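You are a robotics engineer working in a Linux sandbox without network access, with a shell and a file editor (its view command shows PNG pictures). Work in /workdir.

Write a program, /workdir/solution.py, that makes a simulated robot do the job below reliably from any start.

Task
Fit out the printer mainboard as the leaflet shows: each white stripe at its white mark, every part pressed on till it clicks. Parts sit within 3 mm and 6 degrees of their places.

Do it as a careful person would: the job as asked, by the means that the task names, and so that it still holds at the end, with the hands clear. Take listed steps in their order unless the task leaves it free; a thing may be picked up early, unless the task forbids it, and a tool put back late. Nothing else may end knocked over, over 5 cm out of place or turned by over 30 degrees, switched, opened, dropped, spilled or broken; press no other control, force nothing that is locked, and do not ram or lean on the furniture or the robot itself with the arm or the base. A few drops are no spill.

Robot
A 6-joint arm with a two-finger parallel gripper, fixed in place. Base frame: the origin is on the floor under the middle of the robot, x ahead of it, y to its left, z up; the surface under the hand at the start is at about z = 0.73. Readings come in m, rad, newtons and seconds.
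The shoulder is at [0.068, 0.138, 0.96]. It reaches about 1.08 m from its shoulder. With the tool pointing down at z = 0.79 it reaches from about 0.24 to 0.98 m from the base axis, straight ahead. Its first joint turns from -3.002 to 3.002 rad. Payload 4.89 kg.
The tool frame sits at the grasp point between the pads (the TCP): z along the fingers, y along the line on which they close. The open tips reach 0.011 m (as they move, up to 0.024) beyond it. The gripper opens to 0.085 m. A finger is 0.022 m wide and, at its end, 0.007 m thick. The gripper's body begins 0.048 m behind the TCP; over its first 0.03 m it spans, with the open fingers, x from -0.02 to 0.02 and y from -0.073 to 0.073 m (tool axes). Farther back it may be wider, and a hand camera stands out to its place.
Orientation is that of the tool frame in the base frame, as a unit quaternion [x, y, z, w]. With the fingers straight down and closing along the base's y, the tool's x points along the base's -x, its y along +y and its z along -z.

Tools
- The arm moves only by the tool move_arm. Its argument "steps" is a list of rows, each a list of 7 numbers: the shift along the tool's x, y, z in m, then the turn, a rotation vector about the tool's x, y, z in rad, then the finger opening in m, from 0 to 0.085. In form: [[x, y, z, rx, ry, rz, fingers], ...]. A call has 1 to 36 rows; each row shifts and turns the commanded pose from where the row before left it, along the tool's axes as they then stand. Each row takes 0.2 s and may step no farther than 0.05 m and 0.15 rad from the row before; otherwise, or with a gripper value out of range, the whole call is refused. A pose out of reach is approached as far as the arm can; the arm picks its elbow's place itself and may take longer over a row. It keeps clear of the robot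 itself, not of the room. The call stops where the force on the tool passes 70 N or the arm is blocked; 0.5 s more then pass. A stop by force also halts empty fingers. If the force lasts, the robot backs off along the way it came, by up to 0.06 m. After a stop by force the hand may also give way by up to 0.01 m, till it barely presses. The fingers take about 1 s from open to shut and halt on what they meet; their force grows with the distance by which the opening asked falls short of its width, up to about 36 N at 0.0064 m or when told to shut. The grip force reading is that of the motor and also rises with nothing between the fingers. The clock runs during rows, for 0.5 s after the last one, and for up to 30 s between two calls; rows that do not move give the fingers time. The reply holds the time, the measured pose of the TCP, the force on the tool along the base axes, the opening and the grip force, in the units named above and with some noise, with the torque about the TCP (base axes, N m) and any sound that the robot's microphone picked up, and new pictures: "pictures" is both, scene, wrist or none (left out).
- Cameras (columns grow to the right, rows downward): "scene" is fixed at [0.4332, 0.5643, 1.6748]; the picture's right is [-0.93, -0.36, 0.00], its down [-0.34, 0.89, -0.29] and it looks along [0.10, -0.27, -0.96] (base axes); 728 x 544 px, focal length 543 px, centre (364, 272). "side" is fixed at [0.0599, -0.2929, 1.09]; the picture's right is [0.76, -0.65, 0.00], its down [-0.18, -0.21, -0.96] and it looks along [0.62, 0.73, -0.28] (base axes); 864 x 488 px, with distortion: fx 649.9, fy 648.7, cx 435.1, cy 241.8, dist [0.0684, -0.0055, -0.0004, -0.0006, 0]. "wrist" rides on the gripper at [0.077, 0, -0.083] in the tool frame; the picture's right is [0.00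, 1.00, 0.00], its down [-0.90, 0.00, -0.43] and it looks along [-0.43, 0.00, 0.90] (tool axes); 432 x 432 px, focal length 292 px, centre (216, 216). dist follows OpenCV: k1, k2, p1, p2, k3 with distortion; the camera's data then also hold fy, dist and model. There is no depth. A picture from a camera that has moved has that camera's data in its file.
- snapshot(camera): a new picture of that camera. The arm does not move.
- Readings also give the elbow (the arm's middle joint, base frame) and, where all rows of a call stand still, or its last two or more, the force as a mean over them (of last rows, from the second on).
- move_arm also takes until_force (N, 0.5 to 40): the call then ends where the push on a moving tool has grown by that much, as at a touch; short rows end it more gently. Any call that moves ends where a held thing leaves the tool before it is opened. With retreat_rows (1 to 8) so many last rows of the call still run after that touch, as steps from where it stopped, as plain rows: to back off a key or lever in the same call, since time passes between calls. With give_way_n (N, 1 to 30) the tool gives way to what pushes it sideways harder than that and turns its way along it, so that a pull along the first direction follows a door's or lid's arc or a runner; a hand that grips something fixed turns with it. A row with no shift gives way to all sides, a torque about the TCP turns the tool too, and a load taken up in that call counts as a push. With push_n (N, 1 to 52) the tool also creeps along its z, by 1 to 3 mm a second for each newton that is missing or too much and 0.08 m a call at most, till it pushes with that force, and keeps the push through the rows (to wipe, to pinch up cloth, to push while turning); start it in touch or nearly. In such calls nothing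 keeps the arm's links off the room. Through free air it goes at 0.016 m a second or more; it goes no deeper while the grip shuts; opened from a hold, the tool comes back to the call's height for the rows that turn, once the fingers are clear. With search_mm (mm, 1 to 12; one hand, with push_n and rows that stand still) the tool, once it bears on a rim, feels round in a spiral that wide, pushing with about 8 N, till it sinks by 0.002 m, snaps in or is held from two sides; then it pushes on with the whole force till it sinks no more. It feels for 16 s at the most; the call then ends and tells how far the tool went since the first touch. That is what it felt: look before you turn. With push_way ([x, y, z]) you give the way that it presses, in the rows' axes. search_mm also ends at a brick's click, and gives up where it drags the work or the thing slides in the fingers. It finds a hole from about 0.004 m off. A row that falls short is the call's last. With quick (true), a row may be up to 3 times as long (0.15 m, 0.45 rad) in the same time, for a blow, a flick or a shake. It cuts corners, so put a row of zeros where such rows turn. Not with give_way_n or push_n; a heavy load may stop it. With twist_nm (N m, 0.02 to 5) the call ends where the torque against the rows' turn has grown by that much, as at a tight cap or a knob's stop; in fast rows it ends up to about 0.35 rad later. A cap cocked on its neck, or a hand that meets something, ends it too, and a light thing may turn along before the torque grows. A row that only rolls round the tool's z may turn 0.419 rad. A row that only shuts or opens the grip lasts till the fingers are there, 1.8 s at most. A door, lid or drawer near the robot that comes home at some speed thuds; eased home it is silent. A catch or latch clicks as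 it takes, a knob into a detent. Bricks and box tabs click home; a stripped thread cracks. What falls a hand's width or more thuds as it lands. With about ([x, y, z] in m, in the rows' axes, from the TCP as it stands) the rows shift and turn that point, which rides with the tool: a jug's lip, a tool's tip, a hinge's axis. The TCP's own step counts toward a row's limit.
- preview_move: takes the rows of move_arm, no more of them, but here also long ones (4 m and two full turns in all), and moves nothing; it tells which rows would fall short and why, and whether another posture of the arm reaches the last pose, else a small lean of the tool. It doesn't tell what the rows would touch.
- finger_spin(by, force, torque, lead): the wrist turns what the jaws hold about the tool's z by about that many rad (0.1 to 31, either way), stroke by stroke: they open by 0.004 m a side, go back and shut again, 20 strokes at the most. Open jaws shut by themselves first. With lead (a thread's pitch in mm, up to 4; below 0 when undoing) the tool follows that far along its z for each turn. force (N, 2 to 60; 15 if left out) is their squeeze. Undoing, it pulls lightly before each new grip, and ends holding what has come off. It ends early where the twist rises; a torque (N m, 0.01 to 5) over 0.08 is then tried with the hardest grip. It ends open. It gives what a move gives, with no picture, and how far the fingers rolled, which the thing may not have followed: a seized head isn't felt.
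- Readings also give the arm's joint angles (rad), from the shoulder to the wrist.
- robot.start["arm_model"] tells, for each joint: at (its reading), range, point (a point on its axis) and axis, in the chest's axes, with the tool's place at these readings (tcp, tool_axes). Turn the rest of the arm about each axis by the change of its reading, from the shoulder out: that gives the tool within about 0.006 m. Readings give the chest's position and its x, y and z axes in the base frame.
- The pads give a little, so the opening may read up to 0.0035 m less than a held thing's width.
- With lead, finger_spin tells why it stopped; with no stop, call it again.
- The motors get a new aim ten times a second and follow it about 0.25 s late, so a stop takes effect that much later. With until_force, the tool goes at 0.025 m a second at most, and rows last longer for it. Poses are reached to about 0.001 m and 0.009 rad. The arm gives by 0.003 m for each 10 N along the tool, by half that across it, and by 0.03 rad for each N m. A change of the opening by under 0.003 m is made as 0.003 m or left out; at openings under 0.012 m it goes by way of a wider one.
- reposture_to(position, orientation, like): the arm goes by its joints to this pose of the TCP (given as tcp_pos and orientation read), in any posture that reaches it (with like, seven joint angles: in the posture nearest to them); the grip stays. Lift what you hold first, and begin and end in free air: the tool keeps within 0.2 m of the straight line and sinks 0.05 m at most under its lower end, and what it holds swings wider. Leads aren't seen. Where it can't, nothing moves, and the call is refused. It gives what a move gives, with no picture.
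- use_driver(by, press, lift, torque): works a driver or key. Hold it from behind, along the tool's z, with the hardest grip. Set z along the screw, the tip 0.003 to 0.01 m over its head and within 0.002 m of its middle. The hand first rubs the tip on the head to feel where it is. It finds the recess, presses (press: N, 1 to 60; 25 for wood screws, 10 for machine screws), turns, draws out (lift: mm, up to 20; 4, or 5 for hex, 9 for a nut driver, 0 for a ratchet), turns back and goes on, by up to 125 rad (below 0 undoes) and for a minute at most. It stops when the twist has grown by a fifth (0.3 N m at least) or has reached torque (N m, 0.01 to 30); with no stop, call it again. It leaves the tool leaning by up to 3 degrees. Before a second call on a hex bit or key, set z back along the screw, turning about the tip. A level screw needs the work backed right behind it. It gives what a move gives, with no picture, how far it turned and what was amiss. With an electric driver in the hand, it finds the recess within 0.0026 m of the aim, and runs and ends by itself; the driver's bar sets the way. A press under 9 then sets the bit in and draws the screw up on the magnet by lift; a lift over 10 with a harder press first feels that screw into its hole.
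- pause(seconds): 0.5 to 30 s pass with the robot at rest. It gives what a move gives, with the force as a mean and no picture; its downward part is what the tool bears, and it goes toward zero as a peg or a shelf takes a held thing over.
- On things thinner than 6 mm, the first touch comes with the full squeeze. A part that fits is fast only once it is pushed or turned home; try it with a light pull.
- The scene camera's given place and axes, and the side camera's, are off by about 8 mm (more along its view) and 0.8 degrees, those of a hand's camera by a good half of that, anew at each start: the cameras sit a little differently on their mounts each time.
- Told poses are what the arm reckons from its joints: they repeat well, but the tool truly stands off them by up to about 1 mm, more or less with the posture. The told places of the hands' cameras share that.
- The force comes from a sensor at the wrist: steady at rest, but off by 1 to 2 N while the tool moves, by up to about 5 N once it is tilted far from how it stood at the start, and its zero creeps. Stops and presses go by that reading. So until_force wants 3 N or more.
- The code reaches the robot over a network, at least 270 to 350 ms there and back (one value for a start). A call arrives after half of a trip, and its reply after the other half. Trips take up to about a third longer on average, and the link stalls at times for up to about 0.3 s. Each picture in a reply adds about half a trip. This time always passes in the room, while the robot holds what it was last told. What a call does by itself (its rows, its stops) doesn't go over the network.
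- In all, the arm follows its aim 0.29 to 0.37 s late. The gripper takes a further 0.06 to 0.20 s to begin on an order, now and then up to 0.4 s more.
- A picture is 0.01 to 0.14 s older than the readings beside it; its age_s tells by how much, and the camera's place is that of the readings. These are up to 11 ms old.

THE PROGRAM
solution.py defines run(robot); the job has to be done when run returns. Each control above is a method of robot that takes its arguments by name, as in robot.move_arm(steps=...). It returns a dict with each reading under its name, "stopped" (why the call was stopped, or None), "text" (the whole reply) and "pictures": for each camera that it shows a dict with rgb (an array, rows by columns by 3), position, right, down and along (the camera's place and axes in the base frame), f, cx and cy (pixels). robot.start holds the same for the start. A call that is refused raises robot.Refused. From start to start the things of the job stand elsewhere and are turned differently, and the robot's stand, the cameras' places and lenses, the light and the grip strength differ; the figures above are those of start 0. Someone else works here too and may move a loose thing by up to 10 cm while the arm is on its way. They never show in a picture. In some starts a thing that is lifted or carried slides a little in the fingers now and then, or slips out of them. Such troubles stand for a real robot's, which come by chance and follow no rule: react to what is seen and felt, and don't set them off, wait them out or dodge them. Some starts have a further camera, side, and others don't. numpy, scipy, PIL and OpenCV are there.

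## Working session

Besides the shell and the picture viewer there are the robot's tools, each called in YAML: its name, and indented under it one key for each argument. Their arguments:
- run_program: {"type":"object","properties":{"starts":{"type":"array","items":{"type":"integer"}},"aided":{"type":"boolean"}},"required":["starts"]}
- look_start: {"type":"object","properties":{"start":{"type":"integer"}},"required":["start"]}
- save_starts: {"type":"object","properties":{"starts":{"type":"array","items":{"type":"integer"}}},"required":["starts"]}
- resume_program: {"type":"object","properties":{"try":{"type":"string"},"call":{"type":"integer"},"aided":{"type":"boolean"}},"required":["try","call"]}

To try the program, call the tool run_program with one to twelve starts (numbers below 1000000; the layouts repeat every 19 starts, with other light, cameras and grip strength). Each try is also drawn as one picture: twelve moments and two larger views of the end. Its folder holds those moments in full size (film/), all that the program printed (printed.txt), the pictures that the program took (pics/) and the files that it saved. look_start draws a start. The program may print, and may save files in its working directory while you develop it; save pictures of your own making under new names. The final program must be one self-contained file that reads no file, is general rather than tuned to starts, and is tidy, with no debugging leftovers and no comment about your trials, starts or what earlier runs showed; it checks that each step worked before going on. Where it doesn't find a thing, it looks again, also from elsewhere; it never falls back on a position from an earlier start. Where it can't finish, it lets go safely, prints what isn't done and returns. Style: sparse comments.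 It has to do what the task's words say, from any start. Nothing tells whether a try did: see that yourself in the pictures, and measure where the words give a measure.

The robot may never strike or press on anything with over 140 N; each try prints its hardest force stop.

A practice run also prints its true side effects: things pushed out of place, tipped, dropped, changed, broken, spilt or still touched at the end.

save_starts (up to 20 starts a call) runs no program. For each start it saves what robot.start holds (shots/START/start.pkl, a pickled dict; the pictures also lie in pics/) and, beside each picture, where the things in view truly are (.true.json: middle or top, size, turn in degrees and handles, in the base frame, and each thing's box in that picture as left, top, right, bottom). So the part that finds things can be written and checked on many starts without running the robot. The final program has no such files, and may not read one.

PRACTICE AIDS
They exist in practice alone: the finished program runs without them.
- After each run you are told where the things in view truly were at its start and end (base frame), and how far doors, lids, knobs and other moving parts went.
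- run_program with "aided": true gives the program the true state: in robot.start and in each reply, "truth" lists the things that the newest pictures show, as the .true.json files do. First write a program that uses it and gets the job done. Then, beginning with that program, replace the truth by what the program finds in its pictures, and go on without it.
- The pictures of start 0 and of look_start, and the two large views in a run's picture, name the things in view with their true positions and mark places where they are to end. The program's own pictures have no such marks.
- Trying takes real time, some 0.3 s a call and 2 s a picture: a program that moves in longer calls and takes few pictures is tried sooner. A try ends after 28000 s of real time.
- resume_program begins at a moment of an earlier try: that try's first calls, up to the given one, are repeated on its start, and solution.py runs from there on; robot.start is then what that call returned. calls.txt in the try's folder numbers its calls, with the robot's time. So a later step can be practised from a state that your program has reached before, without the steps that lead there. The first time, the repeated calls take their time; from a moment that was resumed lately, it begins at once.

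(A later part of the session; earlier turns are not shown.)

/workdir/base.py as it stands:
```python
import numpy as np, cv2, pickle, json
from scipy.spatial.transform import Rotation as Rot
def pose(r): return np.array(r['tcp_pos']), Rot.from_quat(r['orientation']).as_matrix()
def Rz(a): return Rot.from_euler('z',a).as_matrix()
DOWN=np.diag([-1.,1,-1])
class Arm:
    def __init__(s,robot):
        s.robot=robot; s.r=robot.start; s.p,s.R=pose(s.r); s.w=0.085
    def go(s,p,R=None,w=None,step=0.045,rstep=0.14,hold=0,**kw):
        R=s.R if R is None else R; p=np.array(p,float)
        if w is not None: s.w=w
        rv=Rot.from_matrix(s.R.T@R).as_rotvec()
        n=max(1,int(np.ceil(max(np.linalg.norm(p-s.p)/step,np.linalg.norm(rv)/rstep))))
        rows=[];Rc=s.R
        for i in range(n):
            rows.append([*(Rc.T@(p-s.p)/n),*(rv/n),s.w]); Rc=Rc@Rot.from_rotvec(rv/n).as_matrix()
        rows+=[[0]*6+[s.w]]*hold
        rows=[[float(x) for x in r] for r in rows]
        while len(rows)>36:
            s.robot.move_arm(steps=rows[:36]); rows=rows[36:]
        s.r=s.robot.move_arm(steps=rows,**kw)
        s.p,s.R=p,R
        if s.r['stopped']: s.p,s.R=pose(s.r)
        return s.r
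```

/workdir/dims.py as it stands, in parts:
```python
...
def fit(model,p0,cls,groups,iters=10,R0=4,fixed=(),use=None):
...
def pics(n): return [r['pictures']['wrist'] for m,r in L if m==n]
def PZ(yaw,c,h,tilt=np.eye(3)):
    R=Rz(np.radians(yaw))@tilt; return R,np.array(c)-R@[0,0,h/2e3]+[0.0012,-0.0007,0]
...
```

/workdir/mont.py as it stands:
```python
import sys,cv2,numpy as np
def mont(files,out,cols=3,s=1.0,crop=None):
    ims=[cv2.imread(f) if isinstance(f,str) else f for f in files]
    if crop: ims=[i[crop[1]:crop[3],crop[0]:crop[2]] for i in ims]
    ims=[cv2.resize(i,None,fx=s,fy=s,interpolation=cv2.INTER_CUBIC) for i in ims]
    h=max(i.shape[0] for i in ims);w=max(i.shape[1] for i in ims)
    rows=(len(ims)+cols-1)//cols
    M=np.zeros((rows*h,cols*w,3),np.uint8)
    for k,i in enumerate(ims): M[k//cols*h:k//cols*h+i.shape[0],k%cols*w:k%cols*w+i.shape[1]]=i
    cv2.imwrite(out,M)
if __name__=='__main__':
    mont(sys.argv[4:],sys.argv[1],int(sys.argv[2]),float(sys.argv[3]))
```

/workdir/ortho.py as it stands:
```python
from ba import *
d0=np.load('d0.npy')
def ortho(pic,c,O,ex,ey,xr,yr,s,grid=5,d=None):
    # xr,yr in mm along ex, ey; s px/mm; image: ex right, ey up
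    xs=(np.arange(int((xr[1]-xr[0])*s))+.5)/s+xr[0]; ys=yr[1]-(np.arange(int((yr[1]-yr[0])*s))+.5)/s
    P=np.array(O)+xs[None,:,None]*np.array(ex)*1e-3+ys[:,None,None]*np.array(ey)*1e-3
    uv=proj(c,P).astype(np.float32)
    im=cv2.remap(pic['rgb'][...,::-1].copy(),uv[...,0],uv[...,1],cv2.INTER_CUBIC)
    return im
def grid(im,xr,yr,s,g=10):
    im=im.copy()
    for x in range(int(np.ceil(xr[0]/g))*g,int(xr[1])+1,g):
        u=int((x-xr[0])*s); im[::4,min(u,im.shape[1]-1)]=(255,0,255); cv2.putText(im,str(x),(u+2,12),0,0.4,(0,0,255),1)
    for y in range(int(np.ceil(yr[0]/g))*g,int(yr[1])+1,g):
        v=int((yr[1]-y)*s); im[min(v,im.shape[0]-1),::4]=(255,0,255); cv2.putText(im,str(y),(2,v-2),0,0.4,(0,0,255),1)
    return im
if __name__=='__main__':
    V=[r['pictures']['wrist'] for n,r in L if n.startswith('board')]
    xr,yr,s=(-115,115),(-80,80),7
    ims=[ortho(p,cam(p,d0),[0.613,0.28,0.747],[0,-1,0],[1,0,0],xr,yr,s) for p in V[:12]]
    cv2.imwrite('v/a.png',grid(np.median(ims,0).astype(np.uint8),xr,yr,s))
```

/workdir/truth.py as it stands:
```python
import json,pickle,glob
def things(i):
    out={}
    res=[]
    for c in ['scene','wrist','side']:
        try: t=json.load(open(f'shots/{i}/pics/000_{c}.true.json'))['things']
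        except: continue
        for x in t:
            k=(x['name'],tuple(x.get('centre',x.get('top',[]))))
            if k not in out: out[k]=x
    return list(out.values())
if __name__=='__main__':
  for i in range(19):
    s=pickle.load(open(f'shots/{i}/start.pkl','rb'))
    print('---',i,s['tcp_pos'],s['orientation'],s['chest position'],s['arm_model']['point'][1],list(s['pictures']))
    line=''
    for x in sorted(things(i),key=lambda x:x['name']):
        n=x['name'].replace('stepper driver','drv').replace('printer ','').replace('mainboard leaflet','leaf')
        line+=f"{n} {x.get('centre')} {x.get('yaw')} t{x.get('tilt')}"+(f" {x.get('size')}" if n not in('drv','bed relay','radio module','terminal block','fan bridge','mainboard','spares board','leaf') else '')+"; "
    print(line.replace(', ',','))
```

View /workdir/v/a.png

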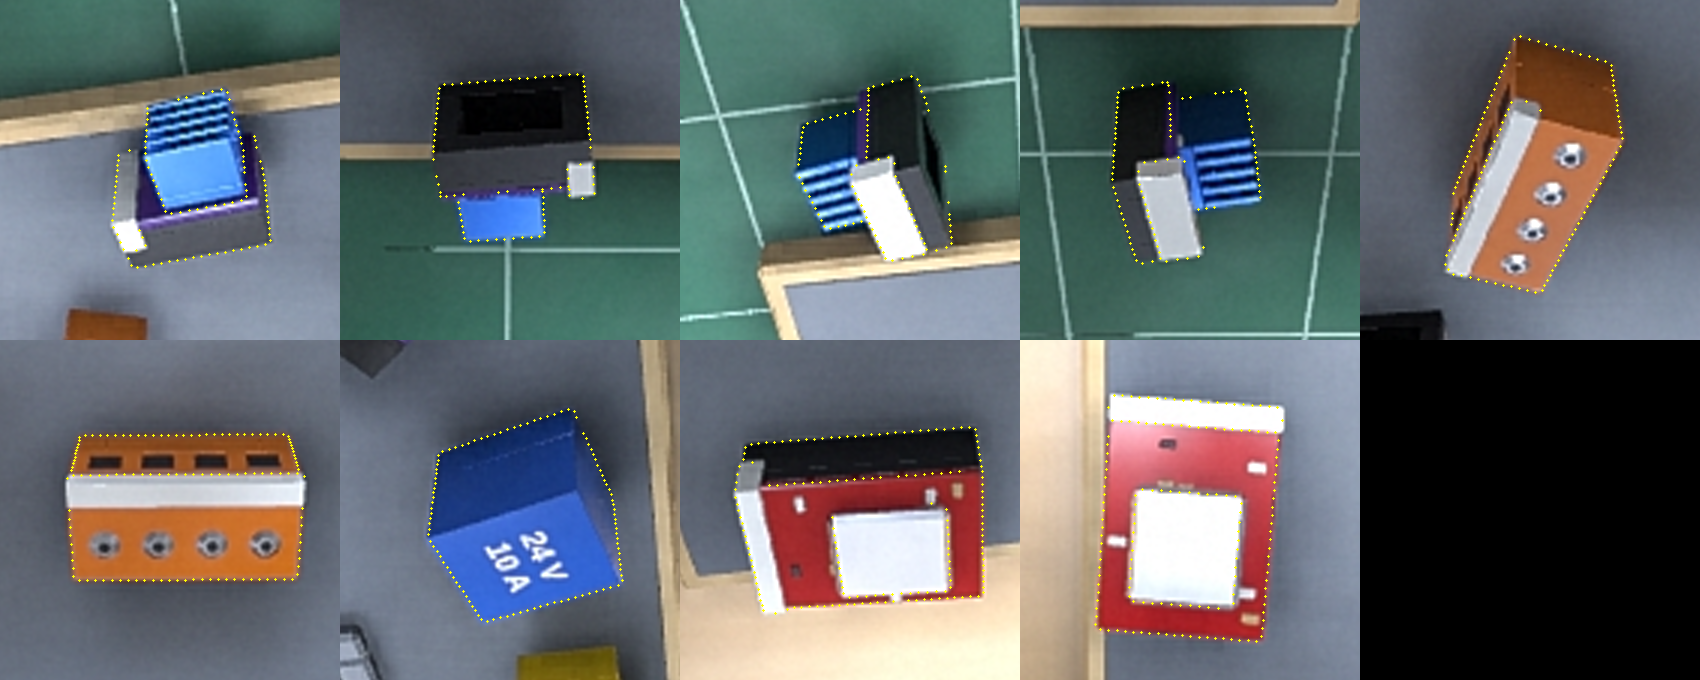

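View /workdir/v/b.png

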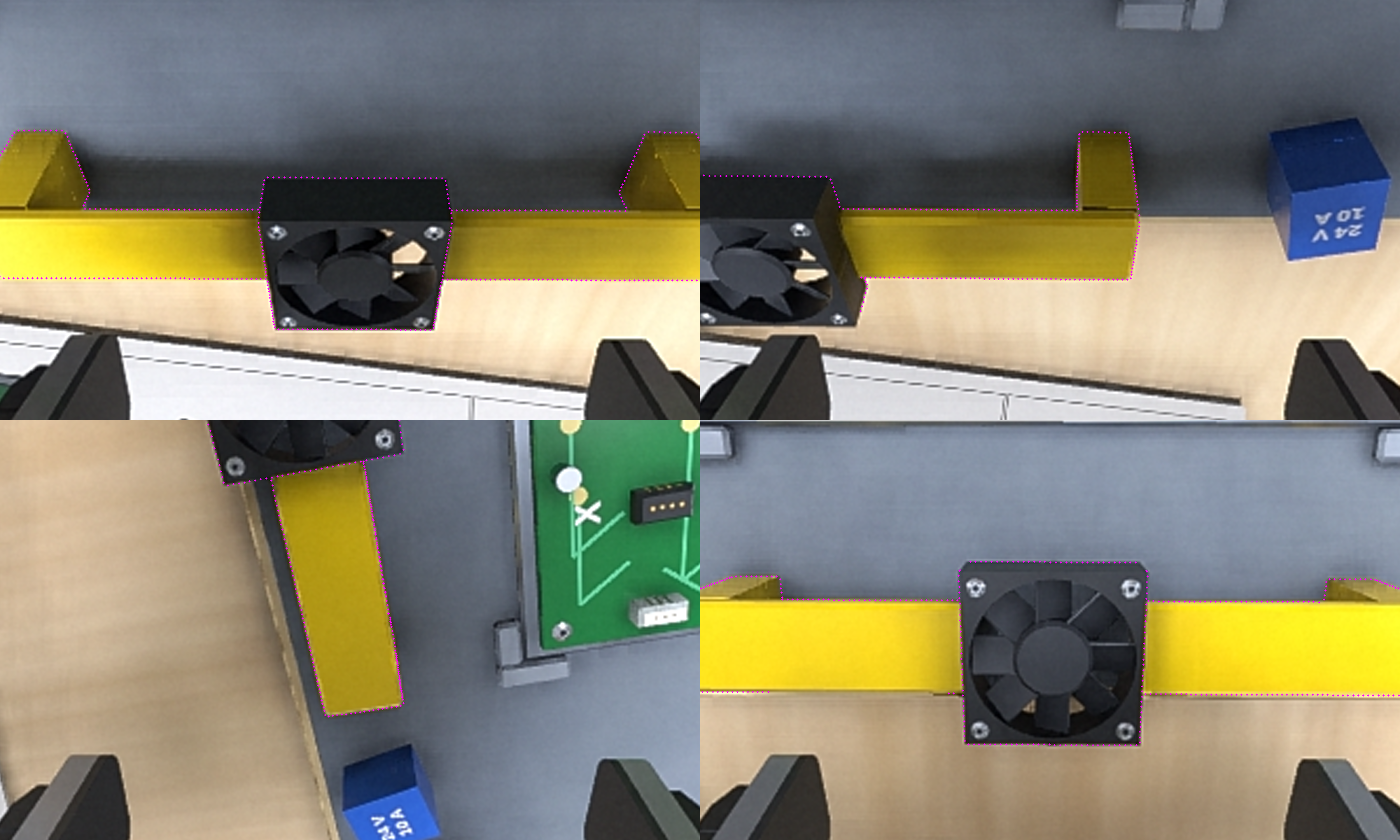

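```bash
cd /workdir; cat > dims2.py <<'E'
from dims import *
def board(pitch,dy,da,db,h,my,ma,mb,tx,ty,ta,tb,tmy,tma,rx,ry,ra,rb,qx,qy,qa,qb,qmy,qma,cx,cy,ca,cb,tmx,qmx,mx,hh,ch):
    B=[(-93,93,-60,60,-1.6,0)]
    def bx(x,y,a,b,z0,z1): return (x-a,x+a,y-b,y+b,z0,z1)
    for i in (-1.5,-.5,.5,1.5): B.append(bx(i*pitch+mx,my,ma,mb,0,.2))
    B+=[bx(tmx,tmy,tma,mb,0,.2),bx(qmx,qmy,qma,mb,0,.2)]
    for x,y,a,b in [(i*pitch,dy,da,db) for i in (-1.5,-.5,.5,1.5)]+[(tx,ty,ta,tb),(rx,ry,ra,rb),(qx,qy,qa,qb),(-cx,cy,ca,cb),(cx,cy,ca,cb)]:
        B+=[bx(x,y,a,b,0,hh),bx(x,y,a-ch,b-ch,hh,h)]
    return B
p=dict(pitch=34,dy=28,da=4.5,db=7.5,h=7,my=12,ma=8.5,mb=2,tx=-56,ty=-32,ta=12.5,tb=3.5,tmy=-44,tma=17,rx=0,ry=-28,ra=7,rb=8,qx=55,qy=-26,qa=7,qb=8,qmy=-47.5,qma=13,cx=84.5,cy=28,ca=4,cb=7.5,tmx=-55,qmx=55,mx=0,hh=5,ch=1.2)
ims=fit(board,p,['g']+['w']*6+['k']*14+['w']*4,[((Rz(-np.pi/2),np.array([.6142,.2793,.7469])),pics('boardc')+pics('board')[:5])],R0=3,iters=7)
mont([ims[i] for i in (4,7)],'v/a.png',2,1,crop=(200,300,1100,1000))
def drv(a,b,h1,s,s0,s1,h3,wx,wy0,wy1,wz0,wz1):
    return [(-a,a,-b,b,0,h1),(-a,a,-b,b,h1,h1+1.6),(-s,s,s0,s1,h1+1.6,h3),(-wx,wx,wy0,wy1,wz0,wz1)]
D=pics('drv')
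P=lambda t,e:(Rot.from_euler('ZYX',e,degrees=True).as_matrix(),np.array(t))
fit(drv,dict(a=8.5,b=11.5,h1=8,s=6.3,s0=-3.4,s1=9.3,h3=20.6,wx=8.7,wy0=-11.9,wy1=-8,wz0=4,wz1=10.4),['k','p','b','w'],[(P([0.6158,0.5416,0.7475],[167.7089,-89.8663,108.0034]),D[5:10]),(P([0.5509,0.5843,0.7415],[99.8881,0.5801,-90.7913]),D[10:])],R0=1.5,iters=8)
def term(a,b,h,wx,wy0,wy1,wz0,wz1): return [(-a,a,-b,b,0,h),(-wx,wx,wy0,wy1,wz0,h+.4)]
fit(term,dict(a=17,b=8,h=19,wx=17.2,wy0=-8.4,wy1=-4.5,wz0=16,wz1=19.4),['o','w'],[(PZ(71,[.586,.495,.7485],19),pics('term'))],R0=2.5)
E
python3 dims2.py
```

```text
{'pitch': 34.06, 'dy': 26.91, 'da': 4.36, 'db': 7.33, 'h': 5.83, 'my': 12.0, 'ma': 8.58, 'mb': 2.08, 'tx': -55.14, 'ty': -32.22, 'ta': 12.02, 'tb': 3.49, 'tmy': -44.17, 'tma': 17.04, 'rx': 0.05, 'ry': -28.14, 'ra': 6.99, 'rb': 8.02, 'qx': 55.1, 'qy': -26.14, 'qa': 6.99, 'qb': 8.02, 'qmy': -47.17, 'qma': 13.04, 'cx': 83.47, 'cy': 27.37, 'ca': 3.32, 'cb': 7.4, 'tmx': -55.09, 'qmx': 55.09, 'mx': 0.03, 'hh': 4.93, 'ch': 0.48} med 0.25
   [0.6141 0.2793 0.7469] [-90.0608  -0.0663  -0.3051]
{'a': 8.47, 'b': 11.39, 'h1': 8.18, 's': 6.46, 's0': -3.42, 's1': 9.4, 'h3': 20.5, 'wx': 8.69, 'wy0': -11.61, 'wy1': -7.9, 'wz0': 3.94, 'wz1': 10.58} med 0.25
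   [0.6158 0.5415 0.7475] [115.1215 -89.4644 160.6006]
   [0.551  0.5845 0.7414] [100.3534   0.2481 -90.613 ]
{'a': 17.08, 'b': 7.8, 'h': 18.99, 'wx': 17.17, 'wy0': -8.41, 'wy1': -4.85, 'wz0': 15.58, 'wz1': 19.4} med 0.25
   [0.5874 0.4944 0.7385] [70.8272  0.2118 -1.9859]
```

View /workdir/v/a.png

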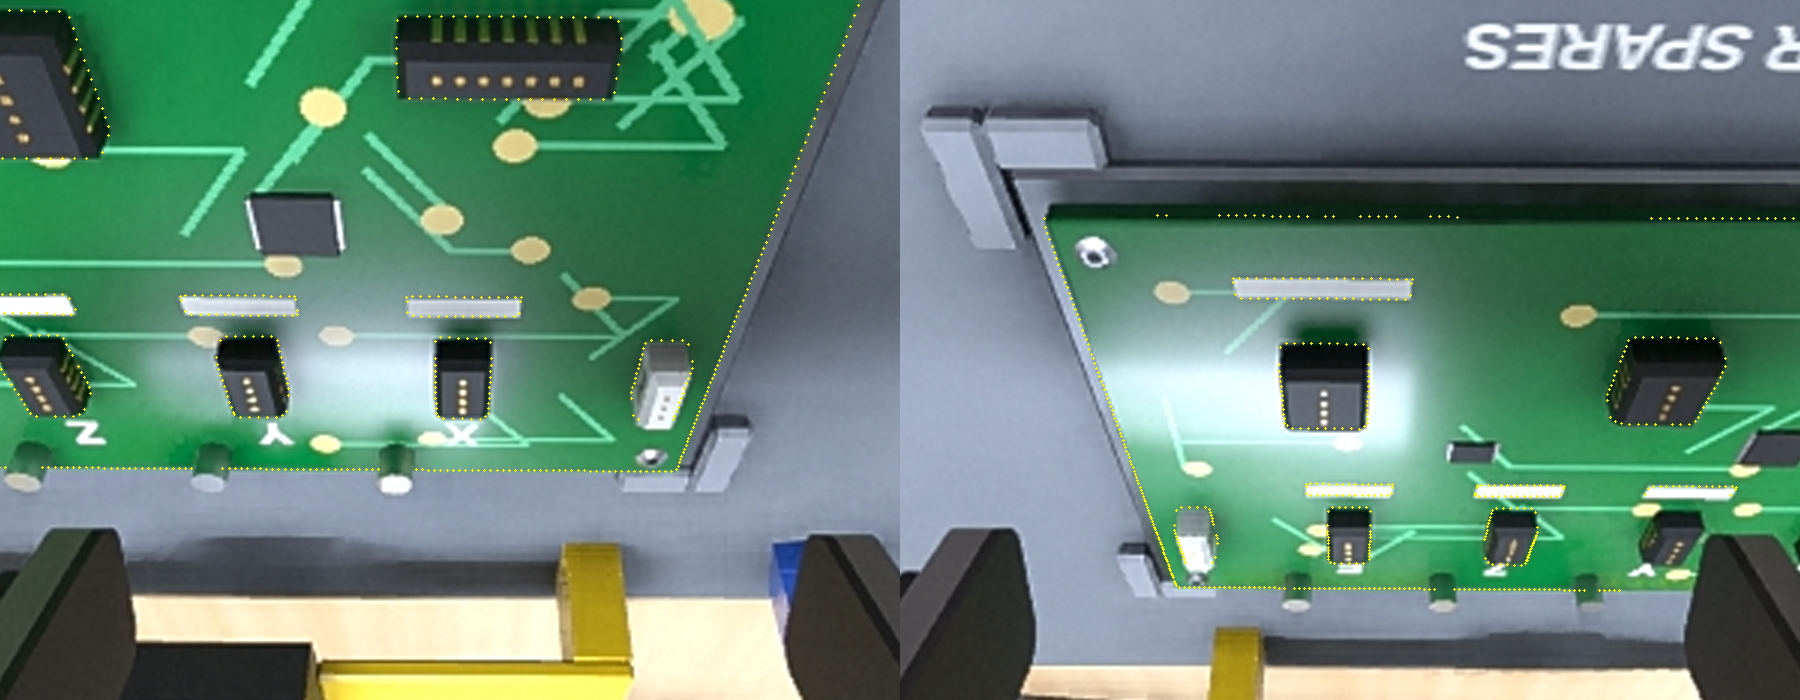

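```bash
cd /workdir; cat base.py > solution.py; cat >> solution.py <<'E'
CAM=np.array([0.077,0,-0.083]); AL=np.array([-0.43,0,0.903])
def Ry(a): return Rot.from_euler('y',a).as_matrix()
def run(robot):
    a=Arm(robot)
    log=[('start',robot.start)]
    def rec(name,r):
        if r['stopped']: print(name,r['stopped'])
        log.append((name,r)); a.p,a.R=pose(r)
    def look(target,dist,yaw,tilt,name):
        R=Rz(np.radians(yaw))@Ry(np.radians(tilt))@DOWN
        c=np.array(target)-dist*(R@AL)
        rec(name,a.go(c-R@CAM,R,hold=2,pictures='wrist'))
    T=robot.start['truth']
    drv=[t for t in T if t['name']=='fan bridge']
    rec('first',a.go([0.52,0.28,1.05],DOWN,hold=2,pictures='wrist'))
    B=[t for t in T+a.r['truth'] if t['name']=='printer mainboard']
    if B: B=np.array(B[0]['centre'])
    else:
        from scipy import ndimage
        p=a.r['pictures']['wrist']; im=p['rgb'].astype(float)
        m=ndimage.binary_opening(ndimage.binary_closing((im[...,1]>1.25*im[...,2])&(im[...,1]>1.8*im[...,0]),iterations=3),iterations=3)
        l,n=ndimage.label(m); k=np.argmax(np.bincount(l.ravel())[1:])+1; v,u=ndimage.center_of_mass(l==k)
        d=p['along']+p['right']*(u-216)/p['f']+p['down']*(v-216)/p['f']; B=p['position']+d*(0.747-p['position'][2])/d[2]
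        print('board',B)
    for yaw,tilt,d in ((0,0,0.26),(-75,0,0.24),(20,-22,0.22),(20,18,0.22),(115,0,0.24)):
        look(B,d,yaw,tilt,'board')
    a.go(B+[-0.05,0,0.24],Rz(0.8)@DOWN)
    for dy in (0.0,-0.1):
        rec('leaf',a.go(B+[-0.03,dy,0.27],Ry(-0.4)@DOWN,hold=2,pictures='wrist'))
    for dx,dy in ((0.05,-0.26),(0.05,0),(0.05,0.26),(-0.12,0.26),(-0.12,0),(-0.12,-0.26)):
        rec('survey',a.go(B+[dx,dy,0.23],DOWN,hold=2,pictures='wrist'))
    things={}
    for n,r in log:
        for t in r.get('truth',[]):
            if t['name'] in('stepper driver','terminal block','bed relay','radio module','fan bridge'): things[(t['name'],round(t['centre'][0],2),round(t['centre'][1],2))]=t
    sg=1
    for t in sorted(things.values(),key=lambda t:t['centre'][1]):
        c=np.array(t['centre']); br=t['name']=='fan bridge'
        a.go(a.p+[-0.01,0,0.04])
        base=np.degrees(np.arctan2(c[1],c[0]))*0.6
        for yaw in (-55*sg,55*sg):
            look(c,0.22 if br else 0.155,base+yaw,0,t['name']+' %.3f %.3f %.3f'%tuple(c))
        sg=-sg
    ps=np.array([t['centre'][:2] for t in things.values()])
    C=[B[:2]+[x,y] for x in (-0.03,0.02,0.07) for y in (-0.14,-0.18,-0.22,0.14,0.18)]
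    c=max(C,key=lambda c:np.linalg.norm(ps-c,axis=1).min())
    a.go(a.p+[-0.02,0,0.06])
    rec('up',a.go([*c,0.85],DOWN,w=0.0,hold=1))
    rec('closed',a.go([*c,0.768],hold=3,pictures='wrist'))
    rec('touch',a.go([*c,0.757],step=0.001,until_force=4,pictures='wrist'))
    a.go([*c,0.85])
    pickle.dump(log,open('log.pkl','wb'))
E
```

```text
(no output)
```

run_program:
  starts: [1,2,3,4,5,6,9,11,15,16]
  aided: true

```text
start 1: the program ran to its end; ended at 118 s after 44 calls; force stops 0; side effects: none; picture: runs/004_start1/film.png
truly, at the start (base frame, m): stepper driver middle [0.582, 0.467, 0.747], turned 141.0 degrees; stepper driver middle [0.668, 0.446, 0.747], turned -39.0 degrees; stepper driver middle [0.589, 0.357, 0.747], turned 164.0 degrees; stepper driver middle [0.53, 0.432, 0.747], turned -4.0 degrees; terminal block middle [0.614, 0.516, 0.747], turned -125.0 degrees; bed relay middle [0.645, 0.038, 0.75], turned -92.0 degrees; radio module middle [0.656, -0.031, 0.746], turned 36.0 degrees; fan bridge middle [0.729, 0.23, 0.759], turned -90.0 degrees; printer mainboard middle [0.613, 0.23, 0.747], turned -90.0 degrees; printer spares board middle [0.635, 0.23, 0.737], turned -90.0 degrees
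truly, at the end (base frame, m): stepper driver middle [0.582, 0.467, 0.747], turned 141.0 degrees; stepper driver middle [0.668, 0.446, 0.747], turned -39.0 degrees; stepper driver middle [0.589, 0.357, 0.747], turned 164.0 degrees; stepper driver middle [0.53, 0.432, 0.747], turned -4.0 degrees; terminal block middle [0.614, 0.516, 0.747], turned -125.0 degrees; bed relay middle [0.645, 0.038, 0.75], turned -92.0 degrees; radio module middle [0.656, -0.031, 0.746], turned 36.0 degrees; fan bridge middle [0.729, 0.23, 0.759], turned -90.0 degrees; printer mainboard middle [0.613, 0.23, 0.747], turned -90.0 degrees; printer spares board middle [0.635, 0.23, 0.737], turned -90.0 degrees; mainboard leaflet middle [0.893, 0.201, 0.863], turned -95.0 degrees; yellow bench cloth middle [0.706, -0.233, 0.749], its own corners [[0.642, -0.166, 0.739], [0.691, -0.237, 0.73], [0.679, -0.279, 0.742], [0.76, -0.162, 0.731]], 25% lying open
touch stopped in row 8: the force on the tool changed by as much as was asked; the commanded pose now lies on the row's line, as far along as the tool got

start 2: the program ran to its end; ended at 116 s after 44 calls; force stops 0; side effects: none; picture: runs/004_start2/film.png
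truly, at the start (base frame, m): stepper driver middle [0.451, 0.523, 0.738], turned -22.0 degrees; stepper driver middle [0.701, 0.51, 0.747], turned -43.0 degrees; stepper driver middle [0.567, 0.642, 0.747], turned -3.0 degrees; stepper driver middle [0.471, 0.573, 0.747], turned 133.0 degrees; terminal block middle [0.681, 0.681, 0.738], turned 31.0 degrees; bed relay middle [0.624, 0.16, 0.75], turned 131.0 degrees; radio module middle [0.529, 0.23, 0.746], turned -73.0 degrees; fan bridge middle [0.679, 0.38, 0.759], turned -90.0 degrees; yellow bench cloth middle [0.656, -0.083, 0.749], its own corners [[0.592, -0.016, 0.739], [0.641, -0.087, 0.73], [0.629, -0.129, 0.742], [0.71, -0.012, 0.731]], 25% lying open
truly, at the end (base frame, m): stepper driver middle [0.451, 0.523, 0.738], turned -22.0 degrees; stepper driver middle [0.701, 0.51, 0.747], turned -43.0 degrees; stepper driver middle [0.577, 0.544, 0.747], turned 1.0 degrees; stepper driver middle [0.471, 0.573, 0.747], turned 133.0 degrees; terminal block middle [0.681, 0.681, 0.738], turned 31.0 degrees; bed relay middle [0.624, 0.16, 0.75], turned 131.0 degrees; radio module middle [0.529, 0.23, 0.746], turned -73.0 degrees; fan bridge middle [0.679, 0.38, 0.759], turned -90.0 degrees; printer mainboard middle [0.563, 0.38, 0.747], turned -90.0 degrees; printer spares board middle [0.585, 0.38, 0.737], turned -90.0 degrees; pink screen cloth middle [0.655, 0.813, 0.751], its own corners [[0.616, 0.901, 0.732], [0.639, 0.81, 0.731], [0.691, 0.747, 0.731], [0.672, 0.845, 0.78]], 20% lying open; mainboard leaflet middle [0.884, 0.345, 0.863], turned -89.0 degrees
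touch stopped in row 9: the force on the tool changed by as much as was asked; the commanded pose now lies on the row's line, as far along as the tool got

start 3: the program ran to its end; ended at 121 s after 44 calls; force stops 0; side effects: none; picture: runs/004_start3/film.png
truly, at the start (base frame, m): stepper driver middle [0.564, 0.478, 0.74], turned 105.0 degrees; stepper driver middle [0.66, 0.343, 0.747], turned -170.0 degrees; stepper driver middle [0.471, 0.256, 0.747], turned -4.0 degrees; stepper driver middle [0.699, 0.406, 0.747], turned 39.0 degrees; terminal block middle [0.506, 0.34, 0.748], turned -105.0 degrees; bed relay middle [0.669, 0.029, 0.75], turned 128.0 degrees; radio module middle [0.488, 0.031, 0.746], turned 40.0 degrees; fan bridge middle [0.679, 0.18, 0.759], turned -90.0 degrees
truly, at the end (base frame, m): stepper driver middle [0.564, 0.478, 0.74], turned 105.0 degrees; stepper driver middle [0.66, 0.343, 0.747], turned -170.0 degrees; stepper driver middle [0.471, 0.256, 0.747], turned -4.0 degrees; stepper driver middle [0.699, 0.406, 0.747], turned 39.0 degrees; terminal block middle [0.506, 0.34, 0.748], turned -105.0 degrees; bed relay middle [0.669, 0.029, 0.75], turned 128.0 degrees; radio module middle [0.488, 0.031, 0.746], turned 40.0 degrees; fan bridge middle [0.679, 0.18, 0.759], turned -90.0 degrees; printer mainboard middle [0.563, 0.18, 0.747], turned -90.0 degrees; printer spares board middle [0.585, 0.18, 0.737], turned -90.0 degrees; yellow bench cloth middle [0.656, -0.283, 0.749], its own corners [[0.592, -0.216, 0.739], [0.641, -0.287, 0.73], [0.629, -0.329, 0.742], [0.71, -0.212, 0.731]], 25% lying open; mainboard leaflet middle [0.882, 0.135, 0.863], turned -89.0 degrees
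touch stopped in row 8: the force on the tool changed by as much as was asked; the commanded pose now lies on the row's line, as far along as the tool got

start 4: the program ran to its end; ended at 115 s after 44 calls; force stops 0; side effects: none; picture: runs/004_start4/film.png
truly, at the start (base frame, m): stepper driver middle [0.509, 0.526, 0.741], turned 114.0 degrees; stepper driver middle [0.606, 0.358, 0.747], turned 76.0 degrees; stepper driver middle [0.561, 0.492, 0.747], turned 87.0 degrees; stepper driver middle [0.441, 0.48, 0.741], turned 141.0 degrees; terminal block middle [0.576, 0.084, 0.748], turned 115.0 degrees; bed relay middle [0.607, 0.014, 0.75], turned 78.0 degrees; radio module middle [0.515, 0.054, 0.746], turned -158.0 degrees; fan bridge middle [0.679, 0.23, 0.759], turned -90.0 degrees; printer mainboard middle [0.563, 0.23, 0.747], turned -90.0 degrees; printer spares board middle [0.585, 0.23, 0.737], turned -90.0 degrees; mainboard leaflet middle [0.869, 0.172, 0.863], turned -96.0 degrees; yellow bench cloth middle [0.656, -0.233, 0.749], its own corners [[0.592, -0.166, 0.739], [0.641, -0.237, 0.73], [0.629, -0.279, 0.742], [0.71, -0.162, 0.731]], 25% lying open
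truly, at the end (base frame, m): stepper driver middle [0.509, 0.526, 0.741], turned 114.0 degrees; stepper driver middle [0.606, 0.358, 0.747], turned 76.0 degrees; stepper driver middle [0.561, 0.492, 0.747], turned 87.0 degrees; stepper driver middle [0.441, 0.48, 0.741], turned 141.0 degrees; terminal block middle [0.576, 0.084, 0.748], turned 115.0 degrees; bed relay middle [0.607, 0.014, 0.75], turned 78.0 degrees; radio module middle [0.515, 0.054, 0.746], turned -158.0 degrees; fan bridge middle [0.645, 0.161, 0.759], turned -94.0 degrees; printer mainboard middle [0.563, 0.23, 0.747], turned -90.0 degrees; printer spares board middle [0.585, 0.23, 0.737], turned -90.0 degrees; pink screen cloth middle [0.655, 0.663, 0.751], its own corners [[0.616, 0.751, 0.732], [0.639, 0.66, 0.731], [0.691, 0.597, 0.731], [0.672, 0.695, 0.78]], 20% lying open; mainboard leaflet middle [0.869, 0.172, 0.863], turned -96.0 degrees
touch stopped in row 8: the force on the tool changed by as much as was asked; the commanded pose now lies on the row's line, as far along as the tool got

start 5: the program ran to its end; ended at 118 s after 44 calls; force stops 0; side effects: none; picture: runs/004_start5/film.png
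truly, at the start (base frame, m): stepper driver middle [0.47, 0.569, 0.747], turned 14.0 degrees; stepper driver middle [0.6, 0.477, 0.747], turned 165.0 degrees; stepper driver middle [0.584, 0.596, 0.747], turned 37.0 degrees; stepper driver middle [0.643, 0.594, 0.747], turned 136.0 degrees; terminal block middle [0.467, 0.318, 0.748], turned 84.0 degrees; bed relay middle [0.67, 0.147, 0.75], turned 107.0 degrees; radio module middle [0.553, 0.162, 0.746], turned 162.0 degrees; fan bridge middle [0.679, 0.33, 0.759], turned -90.0 degrees; printer mainboard middle [0.563, 0.33, 0.747], turned -90.0 degrees; printer spares board middle [0.585, 0.33, 0.737], turned -90.0 degrees; mainboard leaflet middle [0.849, 0.226, 0.863], turned -82.0 degrees
truly, at the end (base frame, m): stepper driver middle [0.47, 0.569, 0.747], turned 14.0 degrees; stepper driver middle [0.6, 0.477, 0.747], turned 165.0 degrees; stepper driver middle [0.584, 0.596, 0.747], turned 37.0 degrees; stepper driver middle [0.643, 0.594, 0.747], turned 136.0 degrees; terminal block middle [0.467, 0.318, 0.748], turned 84.0 degrees; bed relay middle [0.67, 0.147, 0.75], turned 107.0 degrees; radio module middle [0.553, 0.162, 0.746], turned 162.0 degrees; fan bridge middle [0.679, 0.33, 0.759], turned -90.0 degrees; printer mainboard middle [0.563, 0.33, 0.747], turned -90.0 degrees; printer spares board middle [0.585, 0.33, 0.737], turned -90.0 degrees; pink screen cloth middle [0.655, 0.763, 0.751], its own corners [[0.616, 0.851, 0.732], [0.639, 0.76, 0.731], [0.691, 0.697, 0.731], [0.672, 0.795, 0.78]], 20% lying open; mainboard leaflet middle [0.849, 0.226, 0.863], turned -82.0 degrees
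touch stopped in row 10: the force on the tool changed by as much as was asked; the commanded pose now lies on the row's line, as far along as the tool got

start 6: the program ran to its end; ended at 121 s after 44 calls; force stops 0; side effects: none; picture: runs/004_start6/film.png
truly, at the start (base frame, m): stepper driver middle [0.661, 0.395, 0.747], turned 177.0 degrees; stepper driver middle [0.842, 0.439, 0.747], turned -25.0 degrees; stepper driver middle [0.602, 0.458, 0.742], turned -158.0 degrees; stepper driver middle [0.8, 0.495, 0.747], turned -179.0 degrees; terminal block middle [0.681, 0.466, 0.748], turned 103.0 degrees; bed relay middle [0.747, 0.095, 0.75], turned -28.0 degrees; radio module middle [0.621, 0.049, 0.746], turned -177.0 degrees; fan bridge middle [0.746, 0.022, 0.759], turned 165.0 degrees; yellow bench cloth middle [0.806, -0.233, 0.749], its own corners [[0.742, -0.166, 0.739], [0.791, -0.237, 0.73], [0.779, -0.279, 0.742], [0.86, -0.162, 0.731]], 25% lying open
truly, at the end (base frame, m): stepper driver middle [0.661, 0.395, 0.747], turned 177.0 degrees; stepper driver middle [0.842, 0.439, 0.747], turned -25.0 degrees; stepper driver middle [0.602, 0.458, 0.742], turned -158.0 degrees; stepper driver middle [0.8, 0.495, 0.747], turned -179.0 degrees; terminal block middle [0.681, 0.466, 0.748], turned 103.0 degrees; bed relay middle [0.747, 0.095, 0.75], turned -28.0 degrees; radio module middle [0.621, 0.049, 0.746], turned -177.0 degrees; fan bridge middle [0.746, 0.022, 0.759], turned 165.0 degrees; printer spares board middle [0.735, 0.23, 0.737], turned -90.0 degrees; printer mainboard middle [0.713, 0.23, 0.747], turned -90.0 degrees; mainboard leaflet middle [1.008, 0.307, 0.863], turned -99.0 degrees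; pink screen cloth middle [0.805, 0.663, 0.751], its own corners [[0.766, 0.751, 0.732], [0.789, 0.66, 0.731], [0.841, 0.597, 0.731], [0.822, 0.695, 0.78]], 20% lying open
touch stopped in row 8: the force on the tool changed by as much as was asked; the commanded pose now lies on the row's line, as far along as the tool got

start 9: the program ran to its end; ended at 115 s after 44 calls; force stops 0; side effects: none; picture: runs/004_start9/film.png
truly, at the start (base frame, m): stepper driver middle [0.632, 0.551, 0.747], turned -76.0 degrees; stepper driver middle [0.745, 0.46, 0.747], turned 34.0 degrees; stepper driver middle [0.518, 0.6, 0.747], turned 14.0 degrees; stepper driver middle [0.552, 0.546, 0.747], turned -148.0 degrees; terminal block middle [0.704, 0.601, 0.748], turned 89.0 degrees; bed relay middle [0.766, 0.158, 0.747], turned -118.0 degrees; radio module middle [0.629, 0.128, 0.746], turned 89.0 degrees; fan bridge middle [0.729, 0.33, 0.759], turned -90.0 degrees; printer mainboard middle [0.613, 0.33, 0.747], turned -90.0 degrees; printer spares board middle [0.635, 0.33, 0.737], turned -90.0 degrees
truly, at the end (base frame, m): stepper driver middle [0.632, 0.551, 0.747], turned -76.0 degrees; stepper driver middle [0.745, 0.46, 0.747], turned 34.0 degrees; stepper driver middle [0.518, 0.6, 0.747], turned 14.0 degrees; stepper driver middle [0.552, 0.546, 0.747], turned -148.0 degrees; terminal block middle [0.704, 0.601, 0.748], turned 89.0 degrees; bed relay middle [0.766, 0.158, 0.747], turned -118.0 degrees; radio module middle [0.629, 0.128, 0.746], turned 89.0 degrees; fan bridge middle [0.729, 0.33, 0.759], turned -90.0 degrees; printer spares board middle [0.635, 0.33, 0.737], turned -90.0 degrees; printer mainboard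 middle [0.613, 0.33, 0.747], turned -90.0 degrees; mainboard leaflet middle [0.925, 0.403, 0.863], turned -91.0 degrees; yellow bench cloth middle [0.706, -0.133, 0.749], its own corners [[0.642, -0.066, 0.739], [0.691, -0.137, 0.73], [0.679, -0.179, 0.742], [0.76, -0.062, 0.731]], 25% lying open
touch stopped in row 8: the force on the tool changed by as much as was asked; the commanded pose now lies on the row's line, as far along as the tool got

start 11: the program ran to its end; ended at 117 s after 44 calls; force stops 0; side effects: none; picture: runs/004_start11/film.png
truly, at the start (base frame, m): stepper driver middle [0.483, 0.607, 0.747], turned 150.0 degrees; stepper driver middle [0.682, 0.502, 0.747], turned -25.0 degrees; stepper driver middle [0.527, 0.454, 0.747], turned -58.0 degrees; stepper driver middle [0.561, 0.189, 0.747], turned 135.0 degrees; terminal block middle [0.492, 0.496, 0.748], turned 149.0 degrees; bed relay middle [0.651, 0.133, 0.75], turned 164.0 degrees; radio module middle [0.46, 0.371, 0.744], turned 177.0 degrees; fan bridge middle [0.679, 0.33, 0.759], turned -90.0 degrees; yellow bench cloth middle [0.656, -0.133, 0.749], its own corners [[0.592, -0.066, 0.739], [0.641, -0.137, 0.73], [0.629, -0.179, 0.742], [0.71, -0.062, 0.731]], 25% lying open; printer mainboard middle [0.563, 0.33, 0.747], turned -90.0 degrees; printer spares board middle [0.585, 0.33, 0.737], turned -90.0 degrees
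truly, at the end (base frame, m): stepper driver middle [0.483, 0.607, 0.747], turned 150.0 degrees; stepper driver middle [0.682, 0.502, 0.747], turned -25.0 degrees; stepper driver middle [0.527, 0.454, 0.747], turned -58.0 degrees; stepper driver middle [0.561, 0.189, 0.747], turned 135.0 degrees; terminal block middle [0.562, 0.55, 0.748], turned 153.0 degrees; bed relay middle [0.651, 0.133, 0.75], turned 164.0 degrees; radio module middle [0.46, 0.371, 0.744], turned 177.0 degrees; fan bridge middle [0.679, 0.33, 0.759], turned -90.0 degrees; printer mainboard middle [0.563, 0.33, 0.747], turned -90.0 degrees; printer spares board middle [0.585, 0.33, 0.737], turned -90.0 degrees; yellow bench cloth middle [0.656, -0.133, 0.749], its own corners [[0.592, -0.066, 0.739], [0.641, -0.137, 0.73], [0.629, -0.179, 0.742], [0.71, -0.062, 0.731]], 25% lying open; mainboard leaflet middle [0.874, 0.376, 0.863], turned -91.0 degrees
touch stopped in row 8: the force on the tool changed by as much as was asked; the commanded pose now lies on the row's line, as far along as the tool got

start 15: the program ran to its end; ended at 118 s after 44 calls; force stops 0; side effects: none; picture: runs/004_start15/film.png
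truly, at the start (base frame, m): stepper driver middle [0.563, 0.509, 0.747], turned -14.0 degrees; stepper driver middle [0.643, 0.401, 0.747], turned 92.0 degrees; stepper driver middle [0.707, 0.521, 0.742], turned 90.0 degrees; stepper driver middle [0.589, 0.418, 0.747], turned -142.0 degrees; terminal block middle [0.594, 0.458, 0.748], turned -178.0 degrees; bed relay middle [0.66, 0.077, 0.75], turned -86.0 degrees; radio module middle [0.547, -0.033, 0.746], turned -32.0 degrees; fan bridge middle [0.729, 0.23, 0.759], turned -90.0 degrees
truly, at the end (base frame, m): stepper driver middle [0.563, 0.509, 0.747], turned -14.0 degrees; stepper driver middle [0.643, 0.401, 0.747], turned 92.0 degrees; stepper driver middle [0.707, 0.521, 0.742], turned 90.0 degrees; stepper driver middle [0.589, 0.418, 0.747], turned -142.0 degrees; terminal block middle [0.594, 0.458, 0.748], turned -178.0 degrees; bed relay middle [0.66, 0.077, 0.75], turned -86.0 degrees; radio module middle [0.547, -0.033, 0.746], turned -32.0 degrees; fan bridge middle [0.729, 0.23, 0.759], turned -90.0 degrees; printer mainboard middle [0.613, 0.23, 0.747], turned -90.0 degrees; printer spares board middle [0.635, 0.23, 0.737], turned -90.0 degrees; yellow bench cloth middle [0.706, -0.233, 0.749], its own corners [[0.642, -0.166, 0.739], [0.691, -0.237, 0.73], [0.679, -0.279, 0.742], [0.76, -0.162, 0.731]], 25% lying open; mainboard leaflet middle [0.912, 0.289, 0.863], turned -94.0 degrees
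touch stopped in row 8: the force on the tool changed by as much as was asked; the commanded pose now lies on the row's line, as far along as the tool got

start 16: the program ran to its end; ended at 115 s after 44 calls; force stops 0; side effects: none; picture: runs/004_start16/film.png
truly, at the start (base frame, m): stepper driver middle [0.535, 0.41, 0.747], turned -20.0 degrees; stepper driver middle [0.765, 0.145, 0.742], turned 0.0 degrees; stepper driver middle [0.524, 0.579, 0.74], turned 101.0 degrees; stepper driver middle [0.543, 0.119, 0.747], turned -4.0 degrees; terminal block middle [0.569, 0.583, 0.738], turned -156.0 degrees; bed relay middle [0.646, 0.141, 0.75], turned -168.0 degrees; radio module middle [0.55, 0.006, 0.746], turned -117.0 degrees; fan bridge middle [0.774, 0.296, 0.747], turned -90.0 degrees; printer mainboard middle [0.613, 0.28, 0.747], turned -90.0 degrees; printer spares board middle [0.635, 0.28, 0.737], turned -90.0 degrees
truly, at the end (base frame, m): stepper driver middle [0.535, 0.41, 0.747], turned -20.0 degrees; stepper driver middle [0.765, 0.145, 0.742], turned 0.0 degrees; stepper driver middle [0.524, 0.579, 0.74], turned 101.0 degrees; stepper driver middle [0.543, 0.119, 0.747], turned -4.0 degrees; terminal block middle [0.569, 0.583, 0.738], turned -156.0 degrees; bed relay middle [0.646, 0.141, 0.75], turned -168.0 degrees; radio module middle [0.55, 0.006, 0.746], turned -117.0 degrees; fan bridge middle [0.774, 0.296, 0.747], turned -90.0 degrees; printer spares board middle [0.635, 0.28, 0.737], turned -90.0 degrees; printer mainboard middle [0.613, 0.28, 0.747], turned -90.0 degrees; mainboard leaflet middle [0.903, 0.311, 0.863], turned -92.0 degrees; pink screen cloth middle [0.705, 0.713, 0.751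], its own corners [[0.666, 0.801, 0.732], [0.689, 0.71, 0.731], [0.741, 0.647, 0.731], [0.722, 0.745, 0.78]], 20% lying open
touch stopped in row 10: the force on the tool changed by as much as was asked; the commanded pose now lies on the row's line, as far along as the tool got
```

```bash
ls /workdir/runs
```

```text
002_start0
003_start0
004_start1
004_start11
004_start15
004_start16
004_start2
004_start3
004_start4
004_start5
004_start6
004_start9
```

```bash
cd /workdir
python3 - <<'E'
import pickle,cv2,numpy as np
from mont import mont
ims=[]
for s in (4,5,16):
    L=pickle.load(open(f'runs/004_start{s}/log.pkl','rb'))
    A=[r['pictures']['wrist']['rgb'][::-1,::-1,::-1].copy() for n,r in L if n in('leaf','survey','first','touch')]
    ims+=[A[i] for i in (0,2,5,4,6,9)]
mont(ims,'v/a.png',6,0.7)
ims=[]
for s in (2,3,5,6,9,11,15,16):
    L=pickle.load(open(f'runs/004_start{s}/log.pkl','rb'))
    A=[r['pictures']['wrist']['rgb'][::-1,::-1,::-1].copy() for n,r in L if n[-1].isdigit() and 'bridge' not in n]
    ims+=A
mont(ims,'v/b.png',14,1.1,crop=(156,156,276,276))
E
```

```text
(no output)
```

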